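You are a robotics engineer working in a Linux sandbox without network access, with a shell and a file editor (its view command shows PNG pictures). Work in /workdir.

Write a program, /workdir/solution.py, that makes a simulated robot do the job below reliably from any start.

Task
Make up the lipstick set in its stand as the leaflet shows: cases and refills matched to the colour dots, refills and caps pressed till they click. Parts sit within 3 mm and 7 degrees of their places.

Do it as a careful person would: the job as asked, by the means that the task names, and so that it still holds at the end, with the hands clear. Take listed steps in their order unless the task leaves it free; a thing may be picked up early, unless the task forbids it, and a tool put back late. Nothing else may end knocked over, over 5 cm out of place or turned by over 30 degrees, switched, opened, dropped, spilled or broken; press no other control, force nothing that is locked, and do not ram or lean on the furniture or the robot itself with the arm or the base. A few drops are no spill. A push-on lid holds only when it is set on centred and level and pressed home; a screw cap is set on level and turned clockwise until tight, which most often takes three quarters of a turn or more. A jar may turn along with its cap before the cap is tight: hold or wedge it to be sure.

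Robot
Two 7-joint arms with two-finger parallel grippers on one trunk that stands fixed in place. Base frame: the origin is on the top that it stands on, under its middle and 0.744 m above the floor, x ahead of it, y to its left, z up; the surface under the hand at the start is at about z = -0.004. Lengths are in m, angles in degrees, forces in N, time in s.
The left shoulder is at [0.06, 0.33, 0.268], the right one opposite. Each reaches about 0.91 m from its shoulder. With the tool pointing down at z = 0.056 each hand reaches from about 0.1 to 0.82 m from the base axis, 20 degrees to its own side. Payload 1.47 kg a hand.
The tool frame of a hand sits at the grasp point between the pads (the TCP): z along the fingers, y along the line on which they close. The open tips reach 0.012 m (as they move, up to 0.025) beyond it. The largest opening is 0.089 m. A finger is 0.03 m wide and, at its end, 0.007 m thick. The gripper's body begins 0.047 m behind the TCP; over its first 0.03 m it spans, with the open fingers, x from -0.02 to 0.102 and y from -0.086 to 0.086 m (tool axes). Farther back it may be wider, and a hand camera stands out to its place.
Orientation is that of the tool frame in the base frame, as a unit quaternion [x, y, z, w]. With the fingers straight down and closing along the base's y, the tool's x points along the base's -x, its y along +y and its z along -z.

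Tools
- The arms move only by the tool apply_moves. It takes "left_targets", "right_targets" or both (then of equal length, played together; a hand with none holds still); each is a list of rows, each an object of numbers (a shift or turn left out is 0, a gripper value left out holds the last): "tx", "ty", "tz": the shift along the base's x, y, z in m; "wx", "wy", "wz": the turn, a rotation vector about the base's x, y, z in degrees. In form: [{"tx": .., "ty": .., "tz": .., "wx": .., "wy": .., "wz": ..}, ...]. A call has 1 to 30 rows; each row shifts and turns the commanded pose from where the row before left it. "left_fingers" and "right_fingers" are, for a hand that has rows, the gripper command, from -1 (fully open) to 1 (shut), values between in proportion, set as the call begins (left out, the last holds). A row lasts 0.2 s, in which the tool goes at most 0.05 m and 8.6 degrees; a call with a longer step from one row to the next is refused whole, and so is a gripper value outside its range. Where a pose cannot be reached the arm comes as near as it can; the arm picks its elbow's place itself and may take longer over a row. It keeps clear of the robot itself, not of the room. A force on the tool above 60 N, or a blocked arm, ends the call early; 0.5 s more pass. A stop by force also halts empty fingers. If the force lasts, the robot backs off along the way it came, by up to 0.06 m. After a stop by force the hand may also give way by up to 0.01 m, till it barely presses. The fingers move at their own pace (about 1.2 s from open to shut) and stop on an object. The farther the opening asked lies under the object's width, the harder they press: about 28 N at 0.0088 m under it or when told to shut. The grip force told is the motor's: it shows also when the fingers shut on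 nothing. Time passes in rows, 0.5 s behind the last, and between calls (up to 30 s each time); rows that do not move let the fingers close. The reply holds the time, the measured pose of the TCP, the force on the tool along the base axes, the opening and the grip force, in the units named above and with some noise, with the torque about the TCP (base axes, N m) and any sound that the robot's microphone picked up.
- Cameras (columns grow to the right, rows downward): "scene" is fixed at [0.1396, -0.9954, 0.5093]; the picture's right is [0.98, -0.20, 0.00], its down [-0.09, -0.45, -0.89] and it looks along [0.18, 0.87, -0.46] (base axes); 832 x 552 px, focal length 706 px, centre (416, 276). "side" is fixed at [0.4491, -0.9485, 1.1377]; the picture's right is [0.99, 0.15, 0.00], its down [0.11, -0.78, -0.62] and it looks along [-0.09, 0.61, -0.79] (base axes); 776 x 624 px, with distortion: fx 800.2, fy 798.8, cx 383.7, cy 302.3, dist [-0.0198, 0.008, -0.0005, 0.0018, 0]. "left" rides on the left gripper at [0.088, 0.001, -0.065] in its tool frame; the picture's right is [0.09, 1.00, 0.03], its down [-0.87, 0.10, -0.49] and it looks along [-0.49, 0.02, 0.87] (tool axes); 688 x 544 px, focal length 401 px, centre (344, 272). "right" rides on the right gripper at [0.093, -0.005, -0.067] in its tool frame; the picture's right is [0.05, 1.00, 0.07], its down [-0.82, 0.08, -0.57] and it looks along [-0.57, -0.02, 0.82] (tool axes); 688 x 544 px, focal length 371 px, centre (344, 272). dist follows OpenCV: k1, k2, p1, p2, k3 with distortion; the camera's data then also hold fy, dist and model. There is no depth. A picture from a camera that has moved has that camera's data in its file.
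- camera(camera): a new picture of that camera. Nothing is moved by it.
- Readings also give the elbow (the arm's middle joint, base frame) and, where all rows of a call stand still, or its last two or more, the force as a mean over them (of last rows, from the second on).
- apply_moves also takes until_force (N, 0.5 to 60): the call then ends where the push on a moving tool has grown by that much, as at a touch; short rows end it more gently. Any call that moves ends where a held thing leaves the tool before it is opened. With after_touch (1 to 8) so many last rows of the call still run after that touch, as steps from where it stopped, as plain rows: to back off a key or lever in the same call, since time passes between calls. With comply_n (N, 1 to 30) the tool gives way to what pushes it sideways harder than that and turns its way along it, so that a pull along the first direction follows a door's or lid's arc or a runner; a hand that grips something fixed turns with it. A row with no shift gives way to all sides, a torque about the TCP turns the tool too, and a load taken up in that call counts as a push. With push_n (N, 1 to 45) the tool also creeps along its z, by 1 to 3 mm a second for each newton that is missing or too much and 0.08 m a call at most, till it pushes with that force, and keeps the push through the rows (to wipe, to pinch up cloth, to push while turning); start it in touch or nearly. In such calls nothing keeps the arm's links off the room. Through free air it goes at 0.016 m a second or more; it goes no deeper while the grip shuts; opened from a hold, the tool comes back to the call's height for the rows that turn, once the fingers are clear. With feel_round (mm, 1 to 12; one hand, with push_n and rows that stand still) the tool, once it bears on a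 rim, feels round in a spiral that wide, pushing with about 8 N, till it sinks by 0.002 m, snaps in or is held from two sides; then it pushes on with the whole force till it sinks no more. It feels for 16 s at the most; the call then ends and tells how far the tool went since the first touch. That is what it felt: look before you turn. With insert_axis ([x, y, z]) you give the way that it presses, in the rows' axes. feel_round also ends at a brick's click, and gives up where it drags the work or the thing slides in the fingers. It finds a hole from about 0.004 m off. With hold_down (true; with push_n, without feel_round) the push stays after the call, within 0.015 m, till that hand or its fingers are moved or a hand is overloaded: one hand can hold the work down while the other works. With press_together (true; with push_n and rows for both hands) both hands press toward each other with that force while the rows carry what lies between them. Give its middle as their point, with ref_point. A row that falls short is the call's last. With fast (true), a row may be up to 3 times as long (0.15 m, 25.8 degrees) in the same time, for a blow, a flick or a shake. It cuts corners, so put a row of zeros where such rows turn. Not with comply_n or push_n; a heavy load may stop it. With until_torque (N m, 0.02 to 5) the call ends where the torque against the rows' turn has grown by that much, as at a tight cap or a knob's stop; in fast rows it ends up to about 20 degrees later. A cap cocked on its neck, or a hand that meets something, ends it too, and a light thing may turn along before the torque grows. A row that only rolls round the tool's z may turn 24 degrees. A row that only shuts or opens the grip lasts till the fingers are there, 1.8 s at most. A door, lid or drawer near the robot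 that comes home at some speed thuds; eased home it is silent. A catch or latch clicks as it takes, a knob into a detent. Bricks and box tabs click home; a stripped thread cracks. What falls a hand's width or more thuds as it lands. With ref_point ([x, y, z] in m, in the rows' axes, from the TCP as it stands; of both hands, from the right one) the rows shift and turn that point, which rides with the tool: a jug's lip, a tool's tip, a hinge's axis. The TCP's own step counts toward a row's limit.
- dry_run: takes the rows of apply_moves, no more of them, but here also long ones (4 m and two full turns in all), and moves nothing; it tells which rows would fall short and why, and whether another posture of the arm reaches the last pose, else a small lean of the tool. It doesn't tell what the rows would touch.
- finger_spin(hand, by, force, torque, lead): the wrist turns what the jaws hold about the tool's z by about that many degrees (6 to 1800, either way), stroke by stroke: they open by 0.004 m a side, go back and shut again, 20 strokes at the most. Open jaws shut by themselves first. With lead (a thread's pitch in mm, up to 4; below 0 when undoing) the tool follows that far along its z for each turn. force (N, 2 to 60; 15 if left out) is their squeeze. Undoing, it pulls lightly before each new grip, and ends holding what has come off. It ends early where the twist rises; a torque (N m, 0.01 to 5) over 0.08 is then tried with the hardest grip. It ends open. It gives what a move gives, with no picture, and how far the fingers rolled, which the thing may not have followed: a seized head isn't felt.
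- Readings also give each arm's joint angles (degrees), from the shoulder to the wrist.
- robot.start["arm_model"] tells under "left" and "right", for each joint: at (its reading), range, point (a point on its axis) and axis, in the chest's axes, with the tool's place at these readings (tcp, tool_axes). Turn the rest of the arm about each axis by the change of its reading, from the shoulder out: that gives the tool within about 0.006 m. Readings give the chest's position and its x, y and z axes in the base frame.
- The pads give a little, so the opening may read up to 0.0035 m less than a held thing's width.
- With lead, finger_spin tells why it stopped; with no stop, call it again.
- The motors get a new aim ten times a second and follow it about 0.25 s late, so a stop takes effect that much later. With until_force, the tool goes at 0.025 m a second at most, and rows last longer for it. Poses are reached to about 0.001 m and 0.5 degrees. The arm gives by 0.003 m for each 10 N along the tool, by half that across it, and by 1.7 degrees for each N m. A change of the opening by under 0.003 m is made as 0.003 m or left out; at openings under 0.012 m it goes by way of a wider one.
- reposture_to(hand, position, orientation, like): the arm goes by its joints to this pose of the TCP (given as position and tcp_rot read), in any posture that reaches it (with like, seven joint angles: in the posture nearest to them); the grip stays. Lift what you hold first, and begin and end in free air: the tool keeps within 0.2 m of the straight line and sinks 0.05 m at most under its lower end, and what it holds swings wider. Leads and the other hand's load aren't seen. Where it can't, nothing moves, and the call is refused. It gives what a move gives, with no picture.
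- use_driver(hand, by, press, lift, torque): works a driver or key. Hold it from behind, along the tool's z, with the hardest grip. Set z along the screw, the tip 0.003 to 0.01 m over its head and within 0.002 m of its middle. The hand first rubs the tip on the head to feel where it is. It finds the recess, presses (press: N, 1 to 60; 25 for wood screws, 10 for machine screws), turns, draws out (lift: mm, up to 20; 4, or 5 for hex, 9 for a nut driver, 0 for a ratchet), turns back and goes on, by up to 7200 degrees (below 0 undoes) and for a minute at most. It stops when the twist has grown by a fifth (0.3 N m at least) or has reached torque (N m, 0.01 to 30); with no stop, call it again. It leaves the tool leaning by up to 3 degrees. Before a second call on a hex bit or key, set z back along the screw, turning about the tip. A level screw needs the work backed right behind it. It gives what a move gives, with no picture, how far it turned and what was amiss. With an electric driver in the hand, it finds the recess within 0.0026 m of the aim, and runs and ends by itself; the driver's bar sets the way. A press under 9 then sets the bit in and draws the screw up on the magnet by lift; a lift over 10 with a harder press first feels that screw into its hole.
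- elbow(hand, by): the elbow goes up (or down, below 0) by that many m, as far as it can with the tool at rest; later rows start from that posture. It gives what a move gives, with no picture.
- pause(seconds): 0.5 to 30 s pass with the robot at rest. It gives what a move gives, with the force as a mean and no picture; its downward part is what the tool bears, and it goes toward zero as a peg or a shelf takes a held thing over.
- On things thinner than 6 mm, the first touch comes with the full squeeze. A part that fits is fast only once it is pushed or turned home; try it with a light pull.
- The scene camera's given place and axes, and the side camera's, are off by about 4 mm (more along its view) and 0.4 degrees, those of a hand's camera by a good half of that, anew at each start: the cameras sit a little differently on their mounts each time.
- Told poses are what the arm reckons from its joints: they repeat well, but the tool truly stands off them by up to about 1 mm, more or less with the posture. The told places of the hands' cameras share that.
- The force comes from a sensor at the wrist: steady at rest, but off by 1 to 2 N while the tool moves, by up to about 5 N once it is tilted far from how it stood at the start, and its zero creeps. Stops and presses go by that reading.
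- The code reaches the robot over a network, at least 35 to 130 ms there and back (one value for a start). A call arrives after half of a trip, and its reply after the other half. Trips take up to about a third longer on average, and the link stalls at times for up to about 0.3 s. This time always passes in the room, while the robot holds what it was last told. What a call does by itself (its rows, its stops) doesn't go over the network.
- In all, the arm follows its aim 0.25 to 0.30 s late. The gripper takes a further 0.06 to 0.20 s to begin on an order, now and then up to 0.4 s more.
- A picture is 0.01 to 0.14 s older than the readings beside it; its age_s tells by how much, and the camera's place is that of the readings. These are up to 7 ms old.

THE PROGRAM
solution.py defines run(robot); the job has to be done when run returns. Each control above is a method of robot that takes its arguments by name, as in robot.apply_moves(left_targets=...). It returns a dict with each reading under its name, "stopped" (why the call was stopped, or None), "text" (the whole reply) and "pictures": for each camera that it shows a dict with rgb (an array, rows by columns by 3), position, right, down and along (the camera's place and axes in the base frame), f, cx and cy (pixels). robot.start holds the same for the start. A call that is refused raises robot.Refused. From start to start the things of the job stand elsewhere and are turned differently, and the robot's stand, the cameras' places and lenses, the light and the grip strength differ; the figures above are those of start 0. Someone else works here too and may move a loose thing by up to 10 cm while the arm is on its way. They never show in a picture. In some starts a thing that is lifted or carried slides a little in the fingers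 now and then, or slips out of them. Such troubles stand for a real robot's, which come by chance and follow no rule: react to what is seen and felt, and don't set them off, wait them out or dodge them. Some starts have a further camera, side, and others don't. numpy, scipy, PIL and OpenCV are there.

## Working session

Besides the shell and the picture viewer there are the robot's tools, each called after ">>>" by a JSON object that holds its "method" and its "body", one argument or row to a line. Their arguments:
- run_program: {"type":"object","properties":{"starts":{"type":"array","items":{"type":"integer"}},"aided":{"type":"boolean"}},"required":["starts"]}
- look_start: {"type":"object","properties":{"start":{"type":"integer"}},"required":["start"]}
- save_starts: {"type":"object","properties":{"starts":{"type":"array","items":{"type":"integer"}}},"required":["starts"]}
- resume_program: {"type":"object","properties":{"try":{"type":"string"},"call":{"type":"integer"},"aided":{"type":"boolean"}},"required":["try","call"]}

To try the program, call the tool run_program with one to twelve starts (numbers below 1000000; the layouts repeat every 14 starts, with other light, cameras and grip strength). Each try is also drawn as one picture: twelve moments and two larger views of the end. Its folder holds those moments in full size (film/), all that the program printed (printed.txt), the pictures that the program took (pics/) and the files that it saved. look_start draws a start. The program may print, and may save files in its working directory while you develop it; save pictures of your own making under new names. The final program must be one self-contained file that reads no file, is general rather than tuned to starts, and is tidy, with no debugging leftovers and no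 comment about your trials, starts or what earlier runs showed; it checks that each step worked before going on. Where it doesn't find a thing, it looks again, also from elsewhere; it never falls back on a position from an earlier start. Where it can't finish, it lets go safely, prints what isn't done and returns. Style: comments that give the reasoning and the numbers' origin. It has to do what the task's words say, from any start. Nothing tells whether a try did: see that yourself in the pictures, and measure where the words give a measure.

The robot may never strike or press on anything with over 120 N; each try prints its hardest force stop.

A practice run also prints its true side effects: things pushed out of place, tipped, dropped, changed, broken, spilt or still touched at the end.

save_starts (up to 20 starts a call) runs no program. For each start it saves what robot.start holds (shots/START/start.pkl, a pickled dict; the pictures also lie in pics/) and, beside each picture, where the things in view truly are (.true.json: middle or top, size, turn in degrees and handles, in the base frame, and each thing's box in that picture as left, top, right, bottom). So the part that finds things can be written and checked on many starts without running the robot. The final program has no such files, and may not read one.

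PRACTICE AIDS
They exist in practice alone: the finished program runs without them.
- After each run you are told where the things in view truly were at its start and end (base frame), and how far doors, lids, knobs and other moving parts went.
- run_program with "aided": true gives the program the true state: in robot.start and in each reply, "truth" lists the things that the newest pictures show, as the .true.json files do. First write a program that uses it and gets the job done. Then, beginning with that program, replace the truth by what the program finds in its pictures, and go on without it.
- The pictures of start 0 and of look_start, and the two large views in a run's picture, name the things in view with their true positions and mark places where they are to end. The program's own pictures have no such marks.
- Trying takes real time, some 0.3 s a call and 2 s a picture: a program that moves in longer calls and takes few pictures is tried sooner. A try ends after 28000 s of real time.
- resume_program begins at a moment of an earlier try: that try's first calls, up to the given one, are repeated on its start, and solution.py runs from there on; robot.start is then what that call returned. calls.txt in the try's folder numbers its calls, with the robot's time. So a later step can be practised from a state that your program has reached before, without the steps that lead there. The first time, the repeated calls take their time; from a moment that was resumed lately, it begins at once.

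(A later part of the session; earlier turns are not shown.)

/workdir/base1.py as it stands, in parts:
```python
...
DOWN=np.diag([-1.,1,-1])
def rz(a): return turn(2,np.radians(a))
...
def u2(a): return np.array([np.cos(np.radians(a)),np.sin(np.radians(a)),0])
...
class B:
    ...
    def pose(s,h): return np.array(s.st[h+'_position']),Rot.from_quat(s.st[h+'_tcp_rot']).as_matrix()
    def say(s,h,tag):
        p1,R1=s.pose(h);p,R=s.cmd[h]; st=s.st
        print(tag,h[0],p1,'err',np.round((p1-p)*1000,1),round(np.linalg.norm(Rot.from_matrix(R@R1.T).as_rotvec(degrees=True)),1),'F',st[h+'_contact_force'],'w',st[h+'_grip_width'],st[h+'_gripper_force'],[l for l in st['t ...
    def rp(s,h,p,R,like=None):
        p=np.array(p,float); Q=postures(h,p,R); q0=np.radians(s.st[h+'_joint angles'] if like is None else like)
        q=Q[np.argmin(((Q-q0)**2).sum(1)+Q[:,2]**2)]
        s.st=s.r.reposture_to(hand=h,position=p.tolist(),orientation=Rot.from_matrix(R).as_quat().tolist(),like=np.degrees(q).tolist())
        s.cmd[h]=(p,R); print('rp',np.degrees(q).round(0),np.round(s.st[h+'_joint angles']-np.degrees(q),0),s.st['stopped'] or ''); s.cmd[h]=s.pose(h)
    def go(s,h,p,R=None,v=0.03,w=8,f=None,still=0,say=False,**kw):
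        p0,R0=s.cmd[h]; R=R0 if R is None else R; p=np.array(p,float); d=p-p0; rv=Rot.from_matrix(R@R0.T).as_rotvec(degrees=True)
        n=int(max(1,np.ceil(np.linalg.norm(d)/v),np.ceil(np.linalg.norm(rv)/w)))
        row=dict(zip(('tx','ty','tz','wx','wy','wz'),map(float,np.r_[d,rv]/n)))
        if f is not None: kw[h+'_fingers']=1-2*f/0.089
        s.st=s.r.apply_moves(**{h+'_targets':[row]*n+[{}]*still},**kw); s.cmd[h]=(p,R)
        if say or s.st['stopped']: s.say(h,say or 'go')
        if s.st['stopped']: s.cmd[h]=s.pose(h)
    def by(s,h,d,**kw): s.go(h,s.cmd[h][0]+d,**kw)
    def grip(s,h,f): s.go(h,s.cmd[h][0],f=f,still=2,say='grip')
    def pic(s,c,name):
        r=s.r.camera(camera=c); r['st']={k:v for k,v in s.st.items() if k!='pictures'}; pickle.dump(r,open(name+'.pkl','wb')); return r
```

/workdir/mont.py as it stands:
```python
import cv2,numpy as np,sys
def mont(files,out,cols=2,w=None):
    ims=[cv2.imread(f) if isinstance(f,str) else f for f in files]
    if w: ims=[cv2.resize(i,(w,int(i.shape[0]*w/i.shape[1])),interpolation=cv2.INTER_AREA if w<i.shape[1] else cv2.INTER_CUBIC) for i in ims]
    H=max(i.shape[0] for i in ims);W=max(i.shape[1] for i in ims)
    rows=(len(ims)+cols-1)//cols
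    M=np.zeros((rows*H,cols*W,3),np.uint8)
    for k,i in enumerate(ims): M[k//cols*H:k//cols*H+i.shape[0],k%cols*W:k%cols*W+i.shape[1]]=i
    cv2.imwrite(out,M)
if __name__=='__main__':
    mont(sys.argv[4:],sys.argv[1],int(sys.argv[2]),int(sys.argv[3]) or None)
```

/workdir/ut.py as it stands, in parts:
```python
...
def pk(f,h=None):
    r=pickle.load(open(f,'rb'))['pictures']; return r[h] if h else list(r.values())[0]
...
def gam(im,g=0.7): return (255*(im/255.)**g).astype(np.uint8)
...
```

View /workdir/v/a.png

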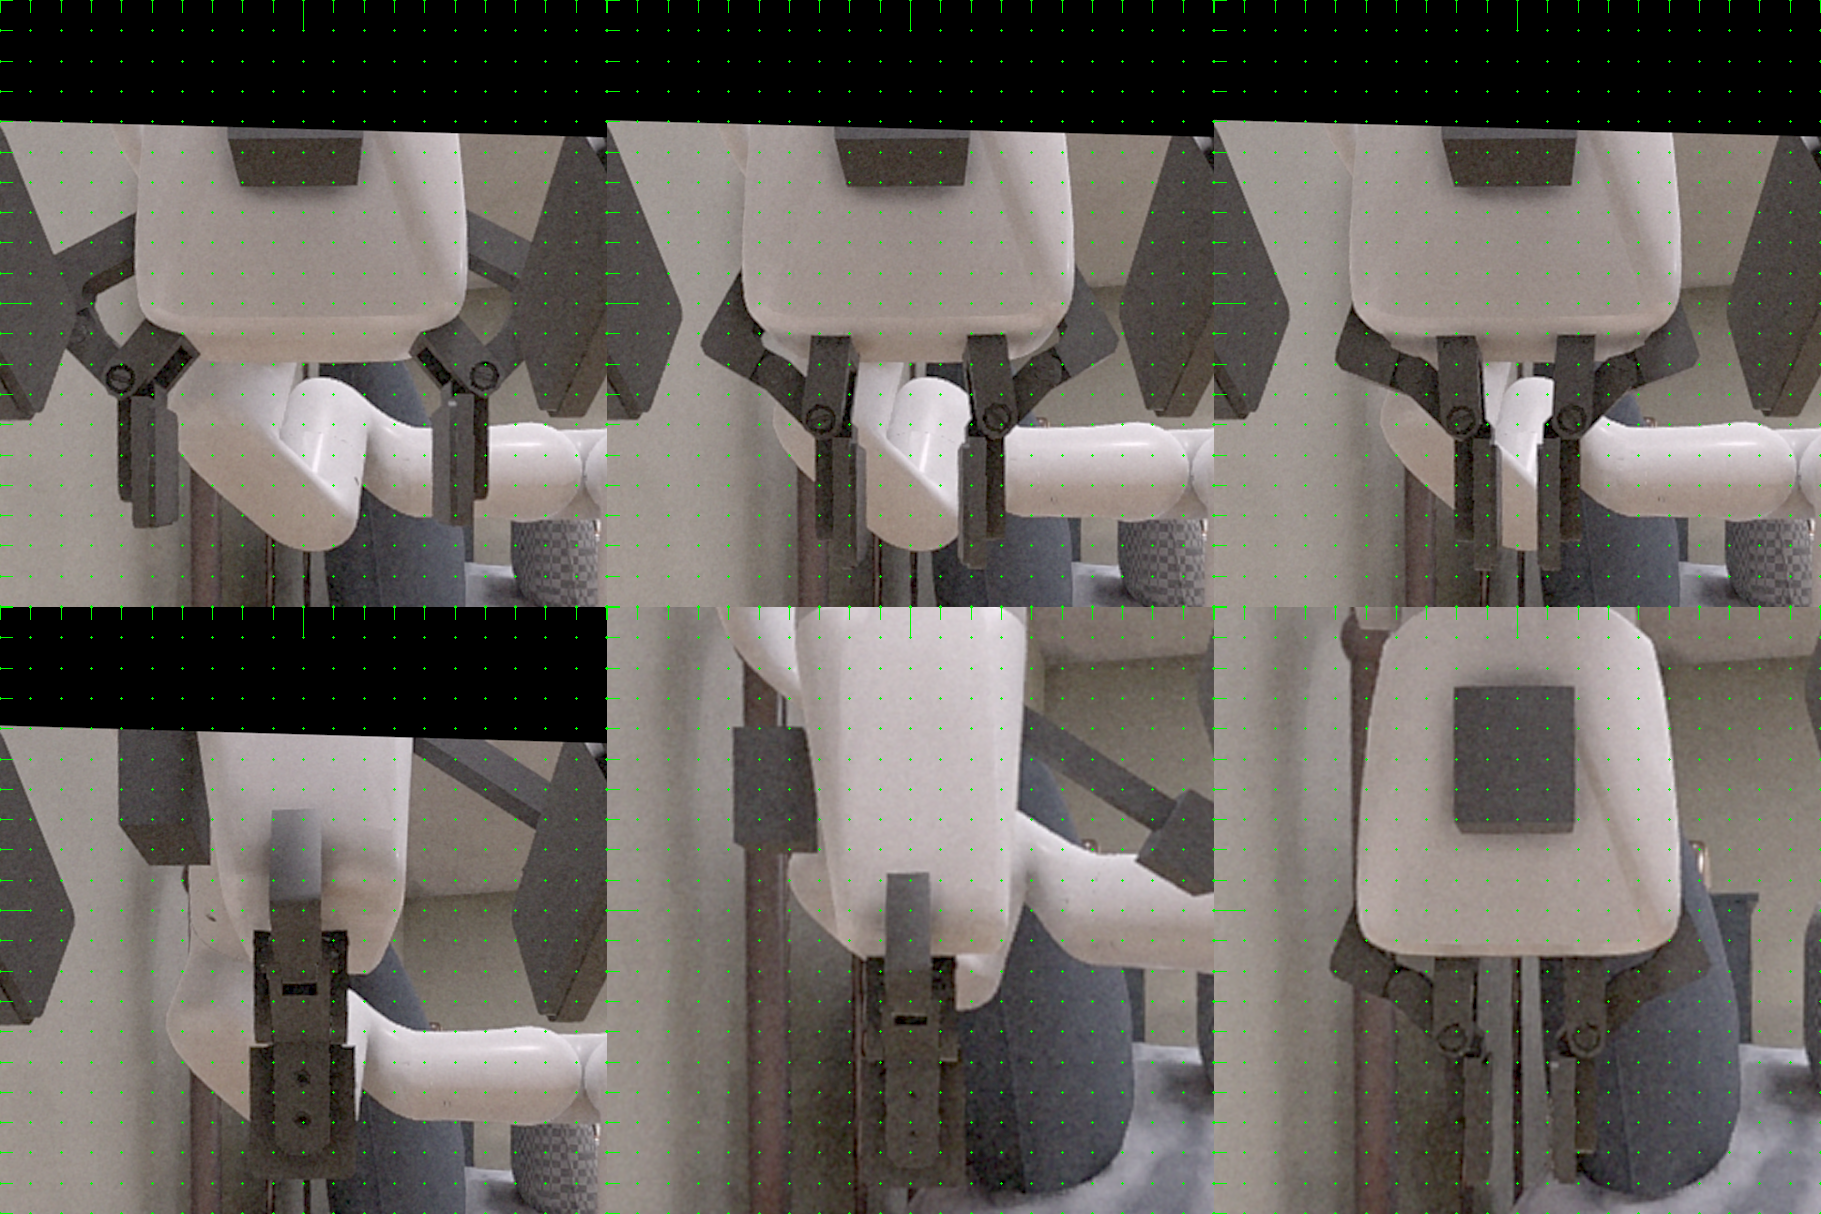

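```bash
cd /workdir; cat kin0.py base1.py > solution.py; cat >> solution.py <<'E'
def run(robot):
    b=B(robot); zt=-0.009; L,Rr='left','right'
    S=np.array([0.269,0.164,zt+0.0244])+0.002*u2(-131)+0.0077*u2(-41)
    c=np.array([0.417,0.424,zt])
    b.rp(L,c+Z*0.12,DOWN,like=[-15,-15,0,140,0,60,160]); b.pic(L,'c0')
    b.go(L,c+Z*0.046,f=0.034); b.grip(L,0.0); b.by(L,Z*0.07); b.pic(L,'c1')
    R=rz(-41)@DOWN
    b.rp(L,S+Z*0.09,R); b.go(L,S+Z*0.052,R,say='above'); b.pic(L,'c2')
    b.go(L,S+Z*0.02,v=0.003,until_force=6,say='in'); b.pic(L,'c3')
    b.grip(L,0.032); b.by(L,Z*0.07); b.pic(L,'c4'); b.by(L,[0,0.1,0.1])
    # refill
    a=u2(100); r=np.array([0.33,-0.225,zt])-0.0225*a
    R=rz(-80)@DOWN
    b.rp(Rr,r+Z*0.12,R,like=[20,-20,0,150,0,50,-80]); b.go(Rr,r+Z*0.0275,R,f=0.03,say='pick'); b.grip(Rr,0); b.by(Rr,Z*0.12); b.pic(Rr,'r0')
    H=np.array([0.3,0.02,0.16])
    a=np.array([0,1,1])/2**.5; g=np.array([0,1,-1])/2**.5
    Rg=np.array([a,np.cross(g,a),g]).T
    b.rp(Rr,H-g*0.0213,Rg); b.go(Rr,H-g*0.0213,Rg,say='offer')
    Rt=np.array([np.cross(g,-a),g,-a]).T; print(Rt)
    b.rp(L,H+a*0.12,Rt); b.pic(L,'h0'); b.pic(Rr,'h1')
    d=H+a*0.03-b.cmd[L][0]
    print(robot.dry_run(left_targets=[dict(tx=d[0],ty=d[1],tz=d[2])])['text'])
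    b.go(L,H+a*(0.025+0.025),Rt,v=0.015,say='take'); b.pic(L,'h2'); b.pic(Rr,'h3')
    b.grip(L,0); b.say(Rr,'giver'); b.grip(Rr,0.03); b.by(Rr,-g*0.05,say='back'); b.pic(L,'h4'); b.pic(Rr,'h5'); b.by(Rr,[0,-0.15,0.05])
    R=rz(-41)@DOWN
    b.rp(L,S+Z*0.12,R); b.go(L,S+Z*0.085,R,say='above'); b.pic(L,'r2')
    b.go(L,S+Z*0.04,v=0.002,until_force=4,say='in'); b.pic(L,'r3')
    for k in range(8): b.by(L,-Z*0.001,say='step')
    b.pic(L,'r4')
    b.grip(L,0.03); b.by(L,Z*0.05); b.pic(L,'r5')
E
```

```text
(no output)
```

>>> {"method": "run_program", "body": {
  "starts": [3],
  "aided": true
}}

```text
start 3: the program ran to its end; ended at 55 s after 52 calls; force stops 0; side effects: none; picture: runs/006_start3/film.png
truly, at the start (base frame, m): lipstick case middle [0.313, 0.546, 0.011], turned 172.0 degrees; lipstick case middle [0.392, 0.582, 0.011], turned 121.0 degrees; lipstick case middle [0.417, 0.424, 0.011], turned -98.0 degrees; lipstick case middle [0.221, 0.389, 0.011], turned -97.0 degrees; lip brush middle [0.309, -0.144, 0.041], turned -23.0 degrees; lipstick refill middle [0.21, -0.017, -0.002], turned 179.0 degrees; clear lipstick cap middle [0.522, 0.517, 0.002], turned -45.0 degrees; lipstick refill middle [0.434, -0.058, -0.002], turned 6.0 degrees; clear lipstick cap middle [0.356, 0.336, 0.002], turned -102.0 degrees; lipstick refill middle [0.33, -0.225, -0.002], turned 100.0 degrees; clear lipstick cap middle [0.443, 0.639, 0.002], turned -127.0 degrees; lipstick refill middle [0.146, 0.164, -0.002], turned 152.0 degrees; clear lipstick cap middle [0.22, 0.44, 0.002], turned 16.0 degrees; lipstick leaflet middle [0.581, 0.153, 0.124], turned -87.0 degrees; refill holder middle [0.293, -0.063, -0.001], turned -79.0 degrees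; lipstick stand middle [0.269, 0.164, 0.003], turned -131.0 degrees
truly, at the end (base frame, m): lipstick case middle [0.313, 0.546, 0.011], turned 172.0 degrees; lipstick case middle [0.392, 0.582, 0.011], turned 121.0 degrees; lipstick case middle [0.276, 0.155, 0.02], turned -137.0 degrees; lip brush middle [0.309, -0.144, 0.041], turned -23.0 degrees; lipstick refill middle [0.21, -0.017, -0.002], turned 179.0 degrees; clear lipstick cap middle [0.522, 0.517, 0.002], turned -45.0 degrees; lipstick refill middle [0.434, -0.058, -0.002], turned 6.0 degrees; clear lipstick cap middle [0.356, 0.336, 0.002], turned -102.0 degrees; lipstick refill middle [0.277, 0.155, 0.045], turned -136.0 degrees; clear lipstick cap middle [0.443, 0.639, 0.002], turned -127.0 degrees; lipstick refill middle [0.146, 0.164, -0.002], turned 152.0 degrees; clear lipstick cap middle [0.22, 0.44, 0.002], turned 16.0 degrees; lipstick stand middle [0.272, 0.162, 0.003], turned -131.0 degrees; refill holder middle [0.293, -0.063, -0.001], turned -79.0 degrees; lipstick leaflet middle [0.581, 0.153, 0.124], turned -87.0 degrees
row 10 (left hand): the force on the tool changed by as much as was asked; the commanded pose now lies on the row's line, as far along as the tool got"]
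grip l [0.2739 0.1578 0.0462] err [ 0.  -0.1  0. ] 0.0 F [0.1, 0.1, 0.0] w 0.0325 0.0 
rp [ 15. -26.   2. 163.   1.  43. -84.] [ 0. -0. -0.  0. -0. -0.  0.] 
pick r [ 0.3337 -0.2474  0.0184] err [-0.2 -0.2 -0.1] 0.3 F [-0.1, 0.0, 0.1] w 0.0295 0.1 
grip r [ 0.3337 -0.2474  0.0184] err [-0.2 -0.2 -0.1] 0.3 F [0.1, 0.0, 0.1] w 0.0125 27.8 
rp [  52.  -19.   -5.  156.   76.   28. -108.] [-1. -0.  1. -0. -0.  1.  0.] 
offer r [0.301  0.0049 0.1749] err [ 1.  -0.  -0.2] 0.5 F [-3.0, -1.2, 1.8] w 0.0125 28.0 
[[-1.      0.     -0.    ]
 [ 0.      0.7071 -0.7071]
 [ 0.     -0.7071 -0.7071]]
rp [  8. -44.   9. 160.  57.  64. 168.] [-1.  0.  1. -0.  0.  0. -0.] 
every row is in reach
take l [0.2992 0.055  0.1948] err [-0.8 -0.4 -0.6] 0.1 F [-0.2, 0.2, 0.0] w 0.0325 0.1 
grip l [0.299  0.055  0.1949] err [-1.  -0.4 -0.5] 0.1 F [-0.3, -1.1, 0.8] w 0.0125 28.1 
giver r [0.301  0.0053 0.1747] err [ 1.   0.4 -0.4] 0.3 F [-2.7, 0.4, 1.1] w 0.0125 28.2 
grip r [0.301  0.0053 0.1746] err [ 1.   0.4 -0.5] 0.3 F [-3.0, -0.9, 1.8] w 0.03 0.0 
back r [ 0.3007 -0.0313  0.2101] err [ 0.7 -0.9 -0.3] 0.3 F [-2.9, -1.0, 1.7] w 0.03 0.0 
rp [ 13. -36.  28. 162.  20.  53. 162.] [-1. -0.  1. -0.  1.  0. -1.] 
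above l [0.2735 0.1571 0.0997] err [ 0.  -0.3 -0.7] 0.4 F [-0.3, 0.3, -0.1] w 0.0125 27.5 
in l [0.2737 0.1569 0.0717] err [ 0.2 -0.5 16.3] 0.4 F [-0.4, 0.1, 0.6] w 0.0125 28.3 ["stopped in row 16 (left hand): the force on the tool changed by as much as was asked; the commanded pose now lies on the row's line, as far along as the tool got"]
step l [0.2738 0.1568 0.0717] err [ 0.1 -0.1  1. ] 0.0 F [-0.7, 1.0, 2.4] w 0.0125 27.8 
step l [0.2743 0.1563 0.0714] err [ 0.6 -0.6  1.7] 0.0 F [-1.0, 1.3, 5.0] w 0.0125 28.1 
step l [0.2742 0.1563 0.0713] err [ 0.5 -0.6  2.6] 0.2 F [-0.5, 1.3, 7.1] w 0.0125 27.8 
step l [0.275  0.1561 0.0713] err [ 1.3 -0.8  3.6] 0.2 F [-1.8, 1.3, 9.8] w 0.0125 27.3 
step l [0.2754 0.1556 0.0713] err [ 1.7 -1.3  4.6] 0.2 F [-1.6, 2.1, 12.1] w 0.0125 27.9 
step l [0.2759 0.1556 0.071 ] err [ 2.2 -1.3  5.3] 0.3 F [-2.1, 1.7, 14.4] w 0.0125 27.5 
step l [0.2756 0.1555 0.071 ] err [ 1.9 -1.4  6.3] 0.3 F [-1.0, 2.2, 14.4] w 0.0125 28.1 
step l [0.2757 0.1552 0.0709] err [ 2.  -1.7  7.2] 0.3 F [-1.4, 2.6, 16.5] w 0.0125 27.9 
grip l [0.2755 0.1554 0.0714] err [ 1.8 -1.5  7.7] 0.3 F [-0.2, 0.0, 0.0] w 0.0305 0.1
```

```bash
cd /workdir; head -6 runs/006_start3/printed.txt | cut -c1-200; cat > sh.py <<'E'
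from ut import *
import sys
d=sorted(glob.glob('runs/%03d_*'%int(sys.argv[1])))[0]+'/'
mont([gam(pk(d+n+'.pkl')['rgb'][100:460,160:528,::-1],0.8) for n in sys.argv[2:]],'v/a.png',5)
E
python3 sh.py 6 c0 c1 c2 c4 r0 h0 h3 r2 r4 r5
```

```text
rp [  1.  -9. -16. 147.  -4.  41. 168.] [-2.  0.  2.  0.  0. -0. -0.] 
grip l [0.4177 0.4242 0.0369] err [ 0.7  0.2 -0.1] 0.2 F [0.0, 0.1, 0.0] w 0.0195 27.7 
rp [ 22. -29.  19. 165.  13.  44. 168.] [-1. -0.  2. -0.  1.  0. -1.] 
above l [0.2738 0.1576 0.0676] err [0.3 0.2 0.2] 0.6 F [-0.1, 0.2, -0.1] w 0.0195 27.9 
in l [0.2739 0.1579 0.0462] err [ 0.4  0.5 10.8] 0.5 F [0.4, 0.1, 0.6] w 0.0192 27.8 ["stopped in row 10 (left hand): the force on the tool changed by as much as was asked; the commanded pose now lies
grip l [0.2739 0.1578 0.0462] err [ 0.  -0.1  0. ] 0.0 F [0.1, 0.1, 0.0] w 0.0325 0.0 
```

View /workdir/v/a.png

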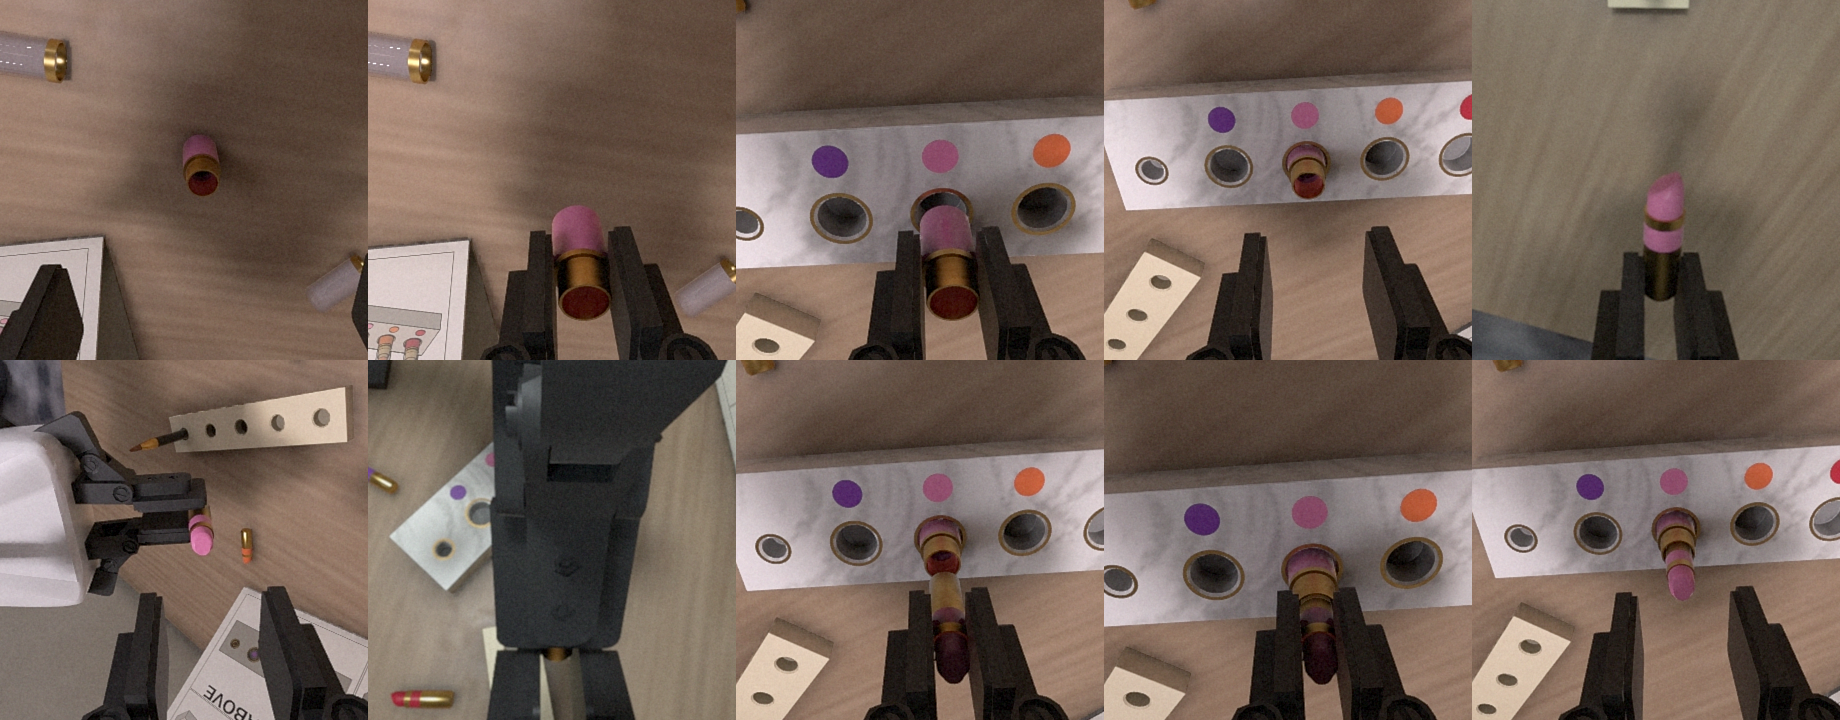

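```bash
cd /workdir; cat kin0.py base1.py > solution.py; cat >> solution.py <<'E'
def run(robot):
    b=B(robot); zt=-0.009; L,Rr='left','right'
    for k in range(9):
        b.by(L,-Z*0.001,say='step')
        if 'click' in b.st['text']: print([k for k in b.st]); 
    b.pic(L,'r4'); S=b.pose(L)[0]; S[2]=zt+0.0244
    b.grip(L,0.03); b.by(L,Z*0.06); b.cmd[L]=b.pose(L); b.pic(L,'r5'); b.by(L,Z*0.1)
    # cap: left picks, right inserts
    a=u2(-102); r=np.array([0.356,0.336,zt])-0.022*a
    R=rz(78)@DOWN
    b.rp(L,r+Z*0.12,R,like=[0,-20,0,150,0,50,100]); b.go(L,r+Z*0.0285,R,f=0.036); b.grip(L,0); b.by(L,Z*0.12); b.pic(L,'k0')
    H=np.array([0.3,0.02,0.16])
    a=np.array([0,-1,1])/2**.5; g=np.array([0,-1,-1])/2**.5
    Rg=np.array([a,np.cross(g,a),g]).T
    Rt=np.array([np.cross(-g,-a),-g,-a]).T
    b.rp(Rr,H+a*0.13,Rt); b.grip(Rr,0.036)
    b.rp(L,H-g*0.018,Rg); b.go(L,H-g*0.018,Rg)
    b.go(Rr,H+a*(0.025+0.025),Rt,v=0.015); b.pic(L,'h2'); b.pic(Rr,'h3')
    b.grip(Rr,0); b.grip(L,0.036); b.by(L,-g*0.05); b.pic(L,'h4'); b.pic(Rr,'h5'); b.by(L,[0.05,0.35,0.05])
    R=rz(-41)@DOWN
    b.rp(Rr,S+Z*0.14,R); b.go(Rr,S+Z*0.11,R,say='above'); b.pic(Rr,'k2')
    b.go(Rr,S+Z*0.05,v=0.003,until_force=4,say='in'); b.pic(Rr,'k3')
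    for k in range(8): b.by(Rr,-Z*0.002,say='step')
    b.pic(Rr,'k4')
    b.grip(Rr,0.036); b.by(Rr,Z*0.05); b.pic(Rr,'k5')
E
tail -6 runs/006_start3/calls.txt
```

```text
47 50.4 s apply_moves
48 51.1 s apply_moves
49 51.2 s camera
50 53.8 s apply_moves
51 54.9 s apply_moves
52 54.9 s camera
```

>>> {"method": "resume_program", "body": {
  "try": "006_start3",
  "call": 48,
  "aided": true
}}

```text
start 3: the program ran to its end; ended at 107 s after 49 calls; force stops 0; side effects: none; picture: runs/007_start3/film.png
truly, at the start (base frame, m): lipstick case middle [0.313, 0.546, 0.011], turned 172.0 degrees; lipstick case middle [0.392, 0.582, 0.011], turned 121.0 degrees; lipstick case middle [0.417, 0.424, 0.011], turned -98.0 degrees; lipstick case middle [0.221, 0.389, 0.011], turned -97.0 degrees; lip brush middle [0.309, -0.144, 0.041], turned -23.0 degrees; lipstick refill middle [0.21, -0.017, -0.002], turned 179.0 degrees; clear lipstick cap middle [0.522, 0.517, 0.002], turned -45.0 degrees; lipstick refill middle [0.434, -0.058, -0.002], turned 6.0 degrees; clear lipstick cap middle [0.356, 0.336, 0.002], turned -102.0 degrees; lipstick refill middle [0.33, -0.225, -0.002], turned 100.0 degrees; clear lipstick cap middle [0.443, 0.639, 0.002], turned -127.0 degrees; lipstick refill middle [0.146, 0.164, -0.002], turned 152.0 degrees; clear lipstick cap middle [0.22, 0.44, 0.002], turned 16.0 degrees; lipstick leaflet middle [0.581, 0.153, 0.124], turned -87.0 degrees; refill holder middle [0.293, -0.063, -0.001], turned -79.0 degrees; lipstick stand middle [0.269, 0.164, 0.003], turned -131.0 degrees
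truly, at the end (base frame, m): lipstick case middle [0.313, 0.546, 0.011], turned 172.0 degrees; lipstick case middle [0.392, 0.582, 0.011], turned 121.0 degrees; lipstick case middle [0.277, 0.155, 0.02], turned -131.0 degrees; lip brush middle [0.309, -0.144, 0.041], turned -23.0 degrees; lipstick refill middle [0.21, -0.017, -0.002], turned 179.0 degrees; clear lipstick cap middle [0.522, 0.517, 0.002], turned -45.0 degrees; lipstick refill middle [0.434, -0.058, -0.002], turned 6.0 degrees; clear lipstick cap middle [0.277, 0.155, 0.051], turned 50.0 degrees; lipstick refill middle [0.277, 0.155, 0.044], turned -126.0 degrees; clear lipstick cap middle [0.443, 0.639, 0.002], turned -127.0 degrees; lipstick refill middle [0.146, 0.164, -0.002], turned 152.0 degrees; clear lipstick cap middle [0.22, 0.44, 0.002], turned 16.0 degrees; lipstick stand middle [0.273, 0.162, 0.003], turned -131.0 degrees; refill holder middle [0.293, -0.063, -0.001], turned -79.0 degrees; lipstick leaflet middle [0.581, 0.153, 0.124], turned -87.0 degrees
2] err [ 1.5 -1.   2.2] 0.3 F [-2.7, 2.1, 22.3] w 0.0125 27.7 
step l [0.2774 0.1542 0.0687] err [ 1.7 -0.9  1.7] 0.5 F [-1.9, 2.2, 22.6] w 0.0125 27.4 ['heard: snap']
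step l [0.2774 0.1542 0.0687] err [ 1.7 -0.9  2.7] 0.5 F [-2.0, 2.4, 22.9] w 0.0125 27.8 
step l [0.2777 0.154  0.0679] err [ 2.  -1.1  2.9] 0.5 F [-2.3, 2.5, 24.2] w 0.0125 27.3 
step l [0.2777 0.1539 0.0672] err [ 2.  -1.2  3.2] 0.4 F [-2.6, 2.4, 24.9] w 0.0125 28.3 
step l [0.2781 0.1539 0.0661] err [ 2.4 -1.2  3.1] 0.4 F [-2.5, 2.2, 25.1] w 0.0125 28.8 
step l [0.278  0.1537 0.0652] err [ 2.3 -1.4  3.2] 0.4 F [-2.7, 2.4, 25.5] w 0.0125 28.4 
grip l [0.2782 0.1535 0.066 ] err [ 2.5 -1.6  4. ] 0.4 F [0.1, -0.1, -0.2] w 0.03 0.1 
rp [ 19. -24. -26. 160. -15.  43. -96.] [-0.  0.  0. -0.  0.  0.  0.] 
grip l [0.3598 0.358  0.0191] err [-0.8  0.5 -0.4] 0.5 F [-0.1, -0.2, 0.0] w 0.0213 27.8 
rp [  54.  -46.  -23.  162.   32.   39. -168.] [ 1. -1. -1.  0. -2. -1.  1.] 
grip r [ 0.2996 -0.0721  0.2521] err [ 0.1 -0.1  0. ] 0.1 F [-2.7, -1.1, 2.1] w 0.036 0.0 
rp [  48.  -25.   -7.  161.   70.   32. -108.] [ 1. -0. -1.  0. -0. -0. -0.] 
grip r [ 0.3008 -0.0153  0.1953] err [ 0.8  0.1 -0.1] 0.1 F [-3.0, 0.4, 3.8] w 0.0213 27.3 
grip l [0.3007 0.0329 0.1729] err [0.7 0.2 0.2] 0.2 F [-0.2, 0.1, -0.4] w 0.036 0.0 
rp [ 84.  17. -20. 109.   7.  55. -78.] [-3. -0.  4. -0. -1.  0.  1.] 
above r [0.2784 0.1534 0.1251] err [ 0.4 -0.3 -0.3] 0.5 F [0.2, -0.1, 0.3] w 0.0213 27.9 
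in r [0.2784 0.1534 0.0897] err [ 0.4 -0.3 24.3] 0.5 F [-0.1, 0.2, 1.3] w 0.0213 27.7 ["stopped in row 15 (right hand): the force on the tool changed by as much as was asked; the commanded pose now lies on the row's line, as far along as the tool got"]
step r [0.2785 0.1537 0.0896] err [0.1 0.3 1.9] 0.2 F [0.1, 0.1, 3.3] w 0.0213 28.1 
step r [0.2783 0.1538 0.0894] err [-0.1  0.4  3.7] 0.3 F [-0.5, -0.5, 6.8] w 0.0213 27.6 
step r [0.2784 0.1545 0.0892] err [0.  1.1 5.5] 0.3 F [-0.8, -2.0, 10.2] w 0.0213 28.5 
step r [0.2785 0.1556 0.0891] err [0.1 2.2 7.4] 0.3 F [-0.9, -2.4, 13.0] w 0.0213 27.9 
step r [0.279  0.1561 0.089 ] err [0.6 2.7 9.3] 0.6 F [-1.7, -2.2, 15.4] w 0.0213 27.5 
step r [0.2791 0.1565 0.0889] err [ 0.7  3.1 11.2] 0.6 F [-1.4, -2.6, 17.3] w 0.0213 27.7 
step r [0.2783 0.1543 0.0783] err [-0.1  0.9  2.6] 0.0 F [0.2, -0.6, 5.9] w 0.0213 27.7 
step r [0.2783 0.1545 0.0782] err [-0.1  1.1  4.5] 0.1 F [-0.3, -1.7, 9.5] w 0.0213 28.0 
grip r [0.2781 0.1545 0.0784] err [-0.3  1.1  4.7] 0.0 F [0.1, -0.2, 0.6] w 0.036 0.0
```

```bash
cd /workdir; head -14 runs/007*/printed.txt | cut -c1-600; python3 sh.py 7 r4 r5 k0 h2 h3 h4 k2 k3 k4 k5
```

```text
step l [0.2763 0.1547 0.0709] err [ 0.6 -0.4  0.9] 0.2 F [-1.9, 2.3, 19.0] w 0.0125 28.0 
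step l [0.2766 0.1546 0.0707] err [ 0.9 -0.5  1.7] 0.2 F [-2.7, 2.6, 21.2] w 0.0125 27.7 
step l [0.2772 0.1541 0.0702] err [ 1.5 -1.   2.2] 0.3 F [-2.7, 2.1, 22.3] w 0.0125 27.7 
step l [0.2774 0.1542 0.0687] err [ 1.7 -0.9  1.7] 0.5 F [-1.9, 2.2, 22.6] w 0.0125 27.4 ['heard: snap']
step l [0.2774 0.1542 0.0687] err [ 1.7 -0.9  2.7] 0.5 F [-2.0, 2.4, 22.9] w 0.0125 27.8 
step l [0.2777 0.154  0.0679] err [ 2.  -1.1  2.9] 0.5 F [-2.3, 2.5, 24.2] w 0.0125 27.3 
step l [0.2777 0.1539 0.0672] err [ 2.  -1.2  3.2] 0.4 F [-2.6, 2.4, 24.9] w 0.0125 28.3 
step l [0.2781 0.1539 0.0661] err [ 2.4 -1.2  3.1] 0.4 F [-2.5, 2.2, 25.1] w 0.0125 28.8 
step l [0.278  0.1537 0.0652] err [ 2.3 -1.4  3.2] 0.4 F [-2.7, 2.4, 25.5] w 0.0125 28.4 
grip l [0.2782 0.1535 0.066 ] err [ 2.5 -1.6  4. ] 0.4 F [0.1, -0.1, -0.2] w 0.03 0.1 
rp [ 19. -24. -26. 160. -15.  43. -96.] [-0.  0.  0. -0.  0.  0.  0.] 
grip l [0.3598 0.358  0.0191] err [-0.8  0.5 -0.4] 0.5 F [-0.1, -0.2, 0.0] w 0.0213 27.8 
rp [  54.  -46.  -23.  162.   32.   39. -168.] [ 1. -1. -1.  0. -2. -1.  1.] 
grip r [ 0.2996 -0.0721  0.2521] err [ 0.1 -0.1  0. ] 0.1 F [-2.7, -1.1, 2.1] w 0.036 0.0 
```

View /workdir/v/a.png

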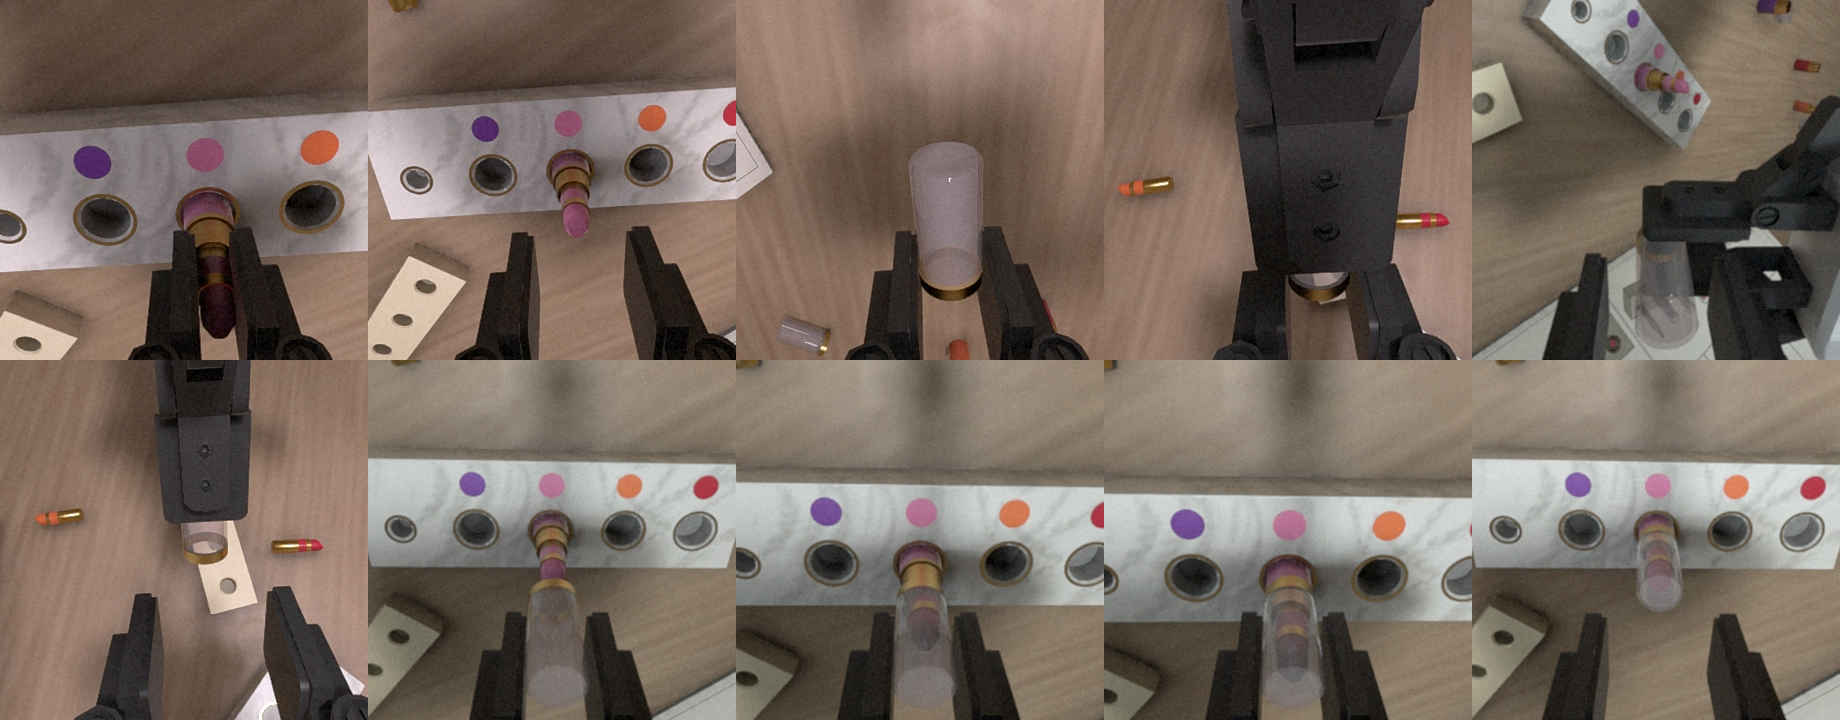

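```bash
cd /workdir; tail -18 runs/007_start3/calls.txt | tr '\n' ';'; head -14 runs/007_start3/calls.txt | tr '\n' ';'; sed -i "s/if say or s.st\['stopped'\]: s.say/if say or (s.st['stopped'] and 'as was asked' not in s.st['stopped']): s.say/; s/\[l for l in st\['text'\].split/[l[:200] for l in st['text'].split/" base1.py; cat kin0.py base1.py > solution.py; cat >> solution.py <<'E'
def run(robot):
    b=B(robot); h='right'; R=rz(-41)@DOWN
    P=np.array([0.278,0.1545,0.094])
    def to(p):
        b.go(h,p,R)
        for k in range(2):
            e=p-b.pose(h)[0]
            if np.abs(e[:2]).max()<0.00025: break
            b.by(h,e*[1,1,0])
    for d in [(0,0),(0,-.5),(0,-1),(0,-1.5),(0,0),(0,.5),(0,1),(0,1.5),(0,0),(-.5,0),(-1,0),(-1.5,0),(-2,0),(0,0),(.5,0),(1,0)]:
        to(P+np.r_[d,0]/1000); p0=b.pose(h)[0]
        b.by(h,-Z*0.009,v=0.002,until_force=2.5); print(d,((p0-P)*1000).round(1)[:2],((b.pose(h)[0]-P)*1000).round(1),b.st[h+'_contact_force'],bool(b.st['stopped']))
        b.by(h,Z*(0.094-b.cmd[h][0][2]))
    for d in [(2,0),(0,2)]:
        to(P+np.r_[d,0]/1000); b.by(h,-Z*0.009,v=0.002,until_force=2.5); b.pic(h,'a%d'%d[0])
        b.st=robot.apply_moves(right_targets=[{}]*3,push_n=9,feel_round=4); b.say(h,'feel'); print(b.st['text'].split('\n')[-1],b.st['clock']); b.cmd[h]=b.pose(h); b.pic(h,'b%d'%d[0])
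        if d[0]: b.by(h,Z*(0.094-b.cmd[h][0][2]),say='up'); b.cmd[h]=b.pose(h)
    for k in range(10): b.by(h,-Z*0.002,say='step')
E
```

```text
80 90.7 s apply_moves;81 93.1 s reposture_to;82 94.1 s apply_moves;83 94.1 s camera;84 97.8 s apply_moves;85 97.8 s camera;86 98.6 s apply_moves;87 99.4 s apply_moves;88 100.2 s apply_moves;89 101.0 s apply_moves;90 101.8 s apply_moves;91 102.6 s apply_moves;92 103.4 s apply_moves;93 104.2 s apply_moves;94 104.2 s camera;95 106.3 s apply_moves;96 107.2 s apply_moves;97 107.3 s camera;1 2.5 s reposture_to;2 2.6 s camera;3 3.8 s apply_moves;4 5.6 s apply_moves;5 6.8 s apply_moves;6 6.9 s camera;7 8.5 s reposture_to;8 9.5 s apply_moves;9 9.6 s camera;10 12.1 s apply_moves;11 12.2 s camera;12 13.8 s apply_moves;13 15.0 s apply_moves;14 15.1 s camera;
```

>>> {"method": "resume_program", "body": {
  "try": "007_start3",
  "call": 82
}}

```text
start 3: the program ran to its end; ended at 207 s after 98 calls; force stops 0; side effects: lip cap is still touched; picture: runs/008_start3/film.png
truly, at the start (base frame, m): lipstick case middle [0.313, 0.546, 0.011], turned 172.0 degrees; lipstick case middle [0.392, 0.582, 0.011], turned 121.0 degrees; lipstick case middle [0.417, 0.424, 0.011], turned -98.0 degrees; lipstick case middle [0.221, 0.389, 0.011], turned -97.0 degrees; lip brush middle [0.309, -0.144, 0.041], turned -23.0 degrees; lipstick refill middle [0.21, -0.017, -0.002], turned 179.0 degrees; clear lipstick cap middle [0.522, 0.517, 0.002], turned -45.0 degrees; lipstick refill middle [0.434, -0.058, -0.002], turned 6.0 degrees; clear lipstick cap middle [0.356, 0.336, 0.002], turned -102.0 degrees; lipstick refill middle [0.33, -0.225, -0.002], turned 100.0 degrees; clear lipstick cap middle [0.443,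 0.639, 0.002], turned -127.0 degrees; lipstick refill middle [0.146, 0.164, -0.002], turned 152.0 degrees; clear lipstick cap middle [0.22, 0.44, 0.002], turned 16.0 degrees; lipstick leaflet middle [0.581, 0.153, 0.124], turned -87.0 degrees; refill holder middle [0.293, -0.063, -0.001], turned -79.0 degrees; lipstick stand middle [0.269, 0.164, 0.003], turned -131.0 degrees
truly, at the end (base frame, m): lipstick case middle [0.313, 0.546, 0.011], turned 172.0 degrees; lipstick case middle [0.392, 0.582, 0.011], turned 121.0 degrees; lipstick case middle [0.281, 0.163, 0.02], turned -128.0 degrees; lip brush middle [0.309, -0.144, 0.041], turned -23.0 degrees; lipstick refill middle [0.21, -0.017, -0.002], turned 179.0 degrees; clear lipstick cap middle [0.522, 0.517, 0.002], turned -45.0 degrees; lipstick refill middle [0.434, -0.058, -0.002], turned 6.0 degrees; clear lipstick cap middle [0.282, 0.163, 0.051], turned 51.0 degrees; lipstick refill middle [0.281, 0.163, 0.043], turned -123.0 degrees; clear lipstick cap middle [0.443, 0.639, 0.002], turned -127.0 degrees; lipstick refill middle [0.146, 0.164, -0.002], turned 152.0 degrees; clear lipstick cap middle [0.22, 0.44, 0.002], turned 16.0 degrees; lipstick stand middle [0.276, 0.169, 0.003], turned -130.0 degrees; refill holder middle [0.293, -0.063, -0.001], turned -79.0 degrees; lipstick leaflet middle [0.581, 0.153, 0.124], turned -87.0 degrees
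 -9. ] [0.3, 0.0, 0.3] False
(0, -1) [ 0.2 -0.8] [ 0.  -0.6 -4.4] [0.0, 0.0, 0.8] True
(0, -1.5) [ 0.1 -2.4] [ 0.4 -1.8 -4.4] [0.1, 0.0, 1.3] True
(0, 0) [-1.2  0.8] [-0.9  0.  -8.7] [0.5, 0.2, 0.4] False
(0, 0.5) [-0.2  0.5] [ 0.   0.3 -9.6] [-0.1, -0.2, 0.3] False
(0, 1) [-0.6  1.3] [-0.4  1.6 -8.7] [0.0, -0.2, 0.3] False
(0, 1.5) [0.6 1.1] [ 0.2  1.1 -9.1] [0.3, 0.1, 0.6] False
(0, 0) [1.  0.5] [ 0.7  0.5 -8.7] [0.1, -0.1, 0.2] False
(-0.5, 0) [-0.6 -0.5] [-0.3  0.1 -8.8] [0.1, -0.3, 0.6] False
(-1, 0) [-0.7 -0.4] [-1.   0.1 -8.9] [0.1, -0.1, 0.6] False
(-1.5, 0) [-2.   0.1] [-1.6 -0.2 -9.3] [0.1, 0.1, 0.2] False
(-2, 0) [-2.1  0.4] [-2.   0.5 -8.7] [0.2, 0.0, 0.5] False
(0, 0) [-0.2  0.1] [-0.3  0.  -8.8] [0.2, 0.2, 0.3] False
(0.5, 0) [ 1.  -0.3] [ 0.2 -0.1 -9.3] [0.2, 0.0, 0.5] False
(1, 0) [1.5 0.5] [ 1.6  0.2 -4.3] [0.2, -0.2, 0.7] True
feel r [0.2772 0.1528 0.0844] err [-2.5 -1.9 -5.2] 0.8 F [0.2, -0.2, 1.5] w 0.0213 27.7 ['the right tool went since the first touch: [-0.0029, -0.0025, -0.005]', 'stopped in row 3 (right hand): it sank and bears again, or is held from two sides; the commanded pose is now the measured one']
stopped in row 3 (right hand): it sank and bears again, or is held from two sides; the commanded pose is now the measured one 176.1
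up r [0.277  0.1527 0.0937] err [-0.2 -0.1 -0.3] 0.0 F [0.2, 0.1, -0.1] w 0.0213 28.2 
feel r [0.2788 0.1578 0.0784] err [ 0.9  1.6 -6.6] 0.5 F [-0.5, 0.0, 8.0] w 0.0213 27.7 ['the right tool went since the first touch: [0.0001, 0.0006, -0.0002]']
chest axes: [[1.0, 0.0, 0.0001], [0.0, 1.0, 0.0], [-0.0001, 0.0, 1.0]] 198.7
step r [0.279  0.158  0.0783] err [0.2 0.2 1.9] 0.2 F [-1.1, -1.5, 11.3] w 0.0213 27.5 
step r [0.2799 0.1588 0.0781] err [1.1 1.  3.7] 0.0 F [-1.1, -1.5, 14.1] w 0.0213 27.4 
step r [0.2801 0.1591 0.078 ] err [1.3 1.3 5.6] 0.1 F [-1.0, -1.6, 16.6] w 0.0213 27.4 
step r [0.2802 0.1596 0.078 ] err [1.4 1.8 7.6] 0.2 F [-1.2, -2.7, 20.3] w 0.0213 27.8 
step r [0.2805 0.16   0.0779] err [1.7 2.2 9.5] 0.2 F [-2.0, -3.3, 23.4] w 0.0213 28.1 
step r [0.2811 0.1617 0.0777] err [ 2.3  3.9 11.3] 0.6 F [-1.6, -3.1, 25.2] w 0.0213 28.1 
step r [0.2818 0.1627 0.0773] err [ 3.   4.9 12.9] 0.7 F [-1.4, -3.2, 27.9] w 0.0213 28.1 
step r [0.2818 0.1627 0.0773] err [ 3.   4.9 14.9] 0.7 F [-1.8, -3.9, 29.8] w 0.0213 27.7 
step r [0.2815 0.1629 0.0762] err [ 2.7  5.1 15.8] 0.8 F [-2.0, -3.5, 31.4] w 0.0213 27.5 
step r [0.2812 0.163  0.0747] err [ 2.4  5.2 16.3] 0.8 F [-2.0, -3.4, 31.7] w 0.0213 28.1
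```

```bash
cd /workdir; tail -1 runs/008_start3/calls.txt; grep -c heard runs/008_start3/printed.txt; cat kin0.py base1.py > solution.py; cat >> solution.py <<'E'
def run(robot):
    b=B(robot); h='right'; R=rz(-41)@DOWN
    b.grip(h,0.034); b.cmd[h]=b.pose(h); b.by(h,Z*0.04,say='up');b.cmd[h]=b.pose(h)
    b.grip(h,0); b.go(h,[0.2815,0.163,0.105],R,say='over'); b.by(h,-Z*0.02,v=0.002,until_force=3,say='touch')
    for k in range(16):
        b.by(h,-Z*0.002,say='step')
        if 'heard' in b.st['text'] or b.st[h+'_contact_force'][2]>48: break
    print([k for k in b.st if 'hear' in k]); b.by(h,-Z*0.002,say='step');b.by(h,Z*0.05,say='up')
E
```

```text
180 206.7 s apply_moves
0
```

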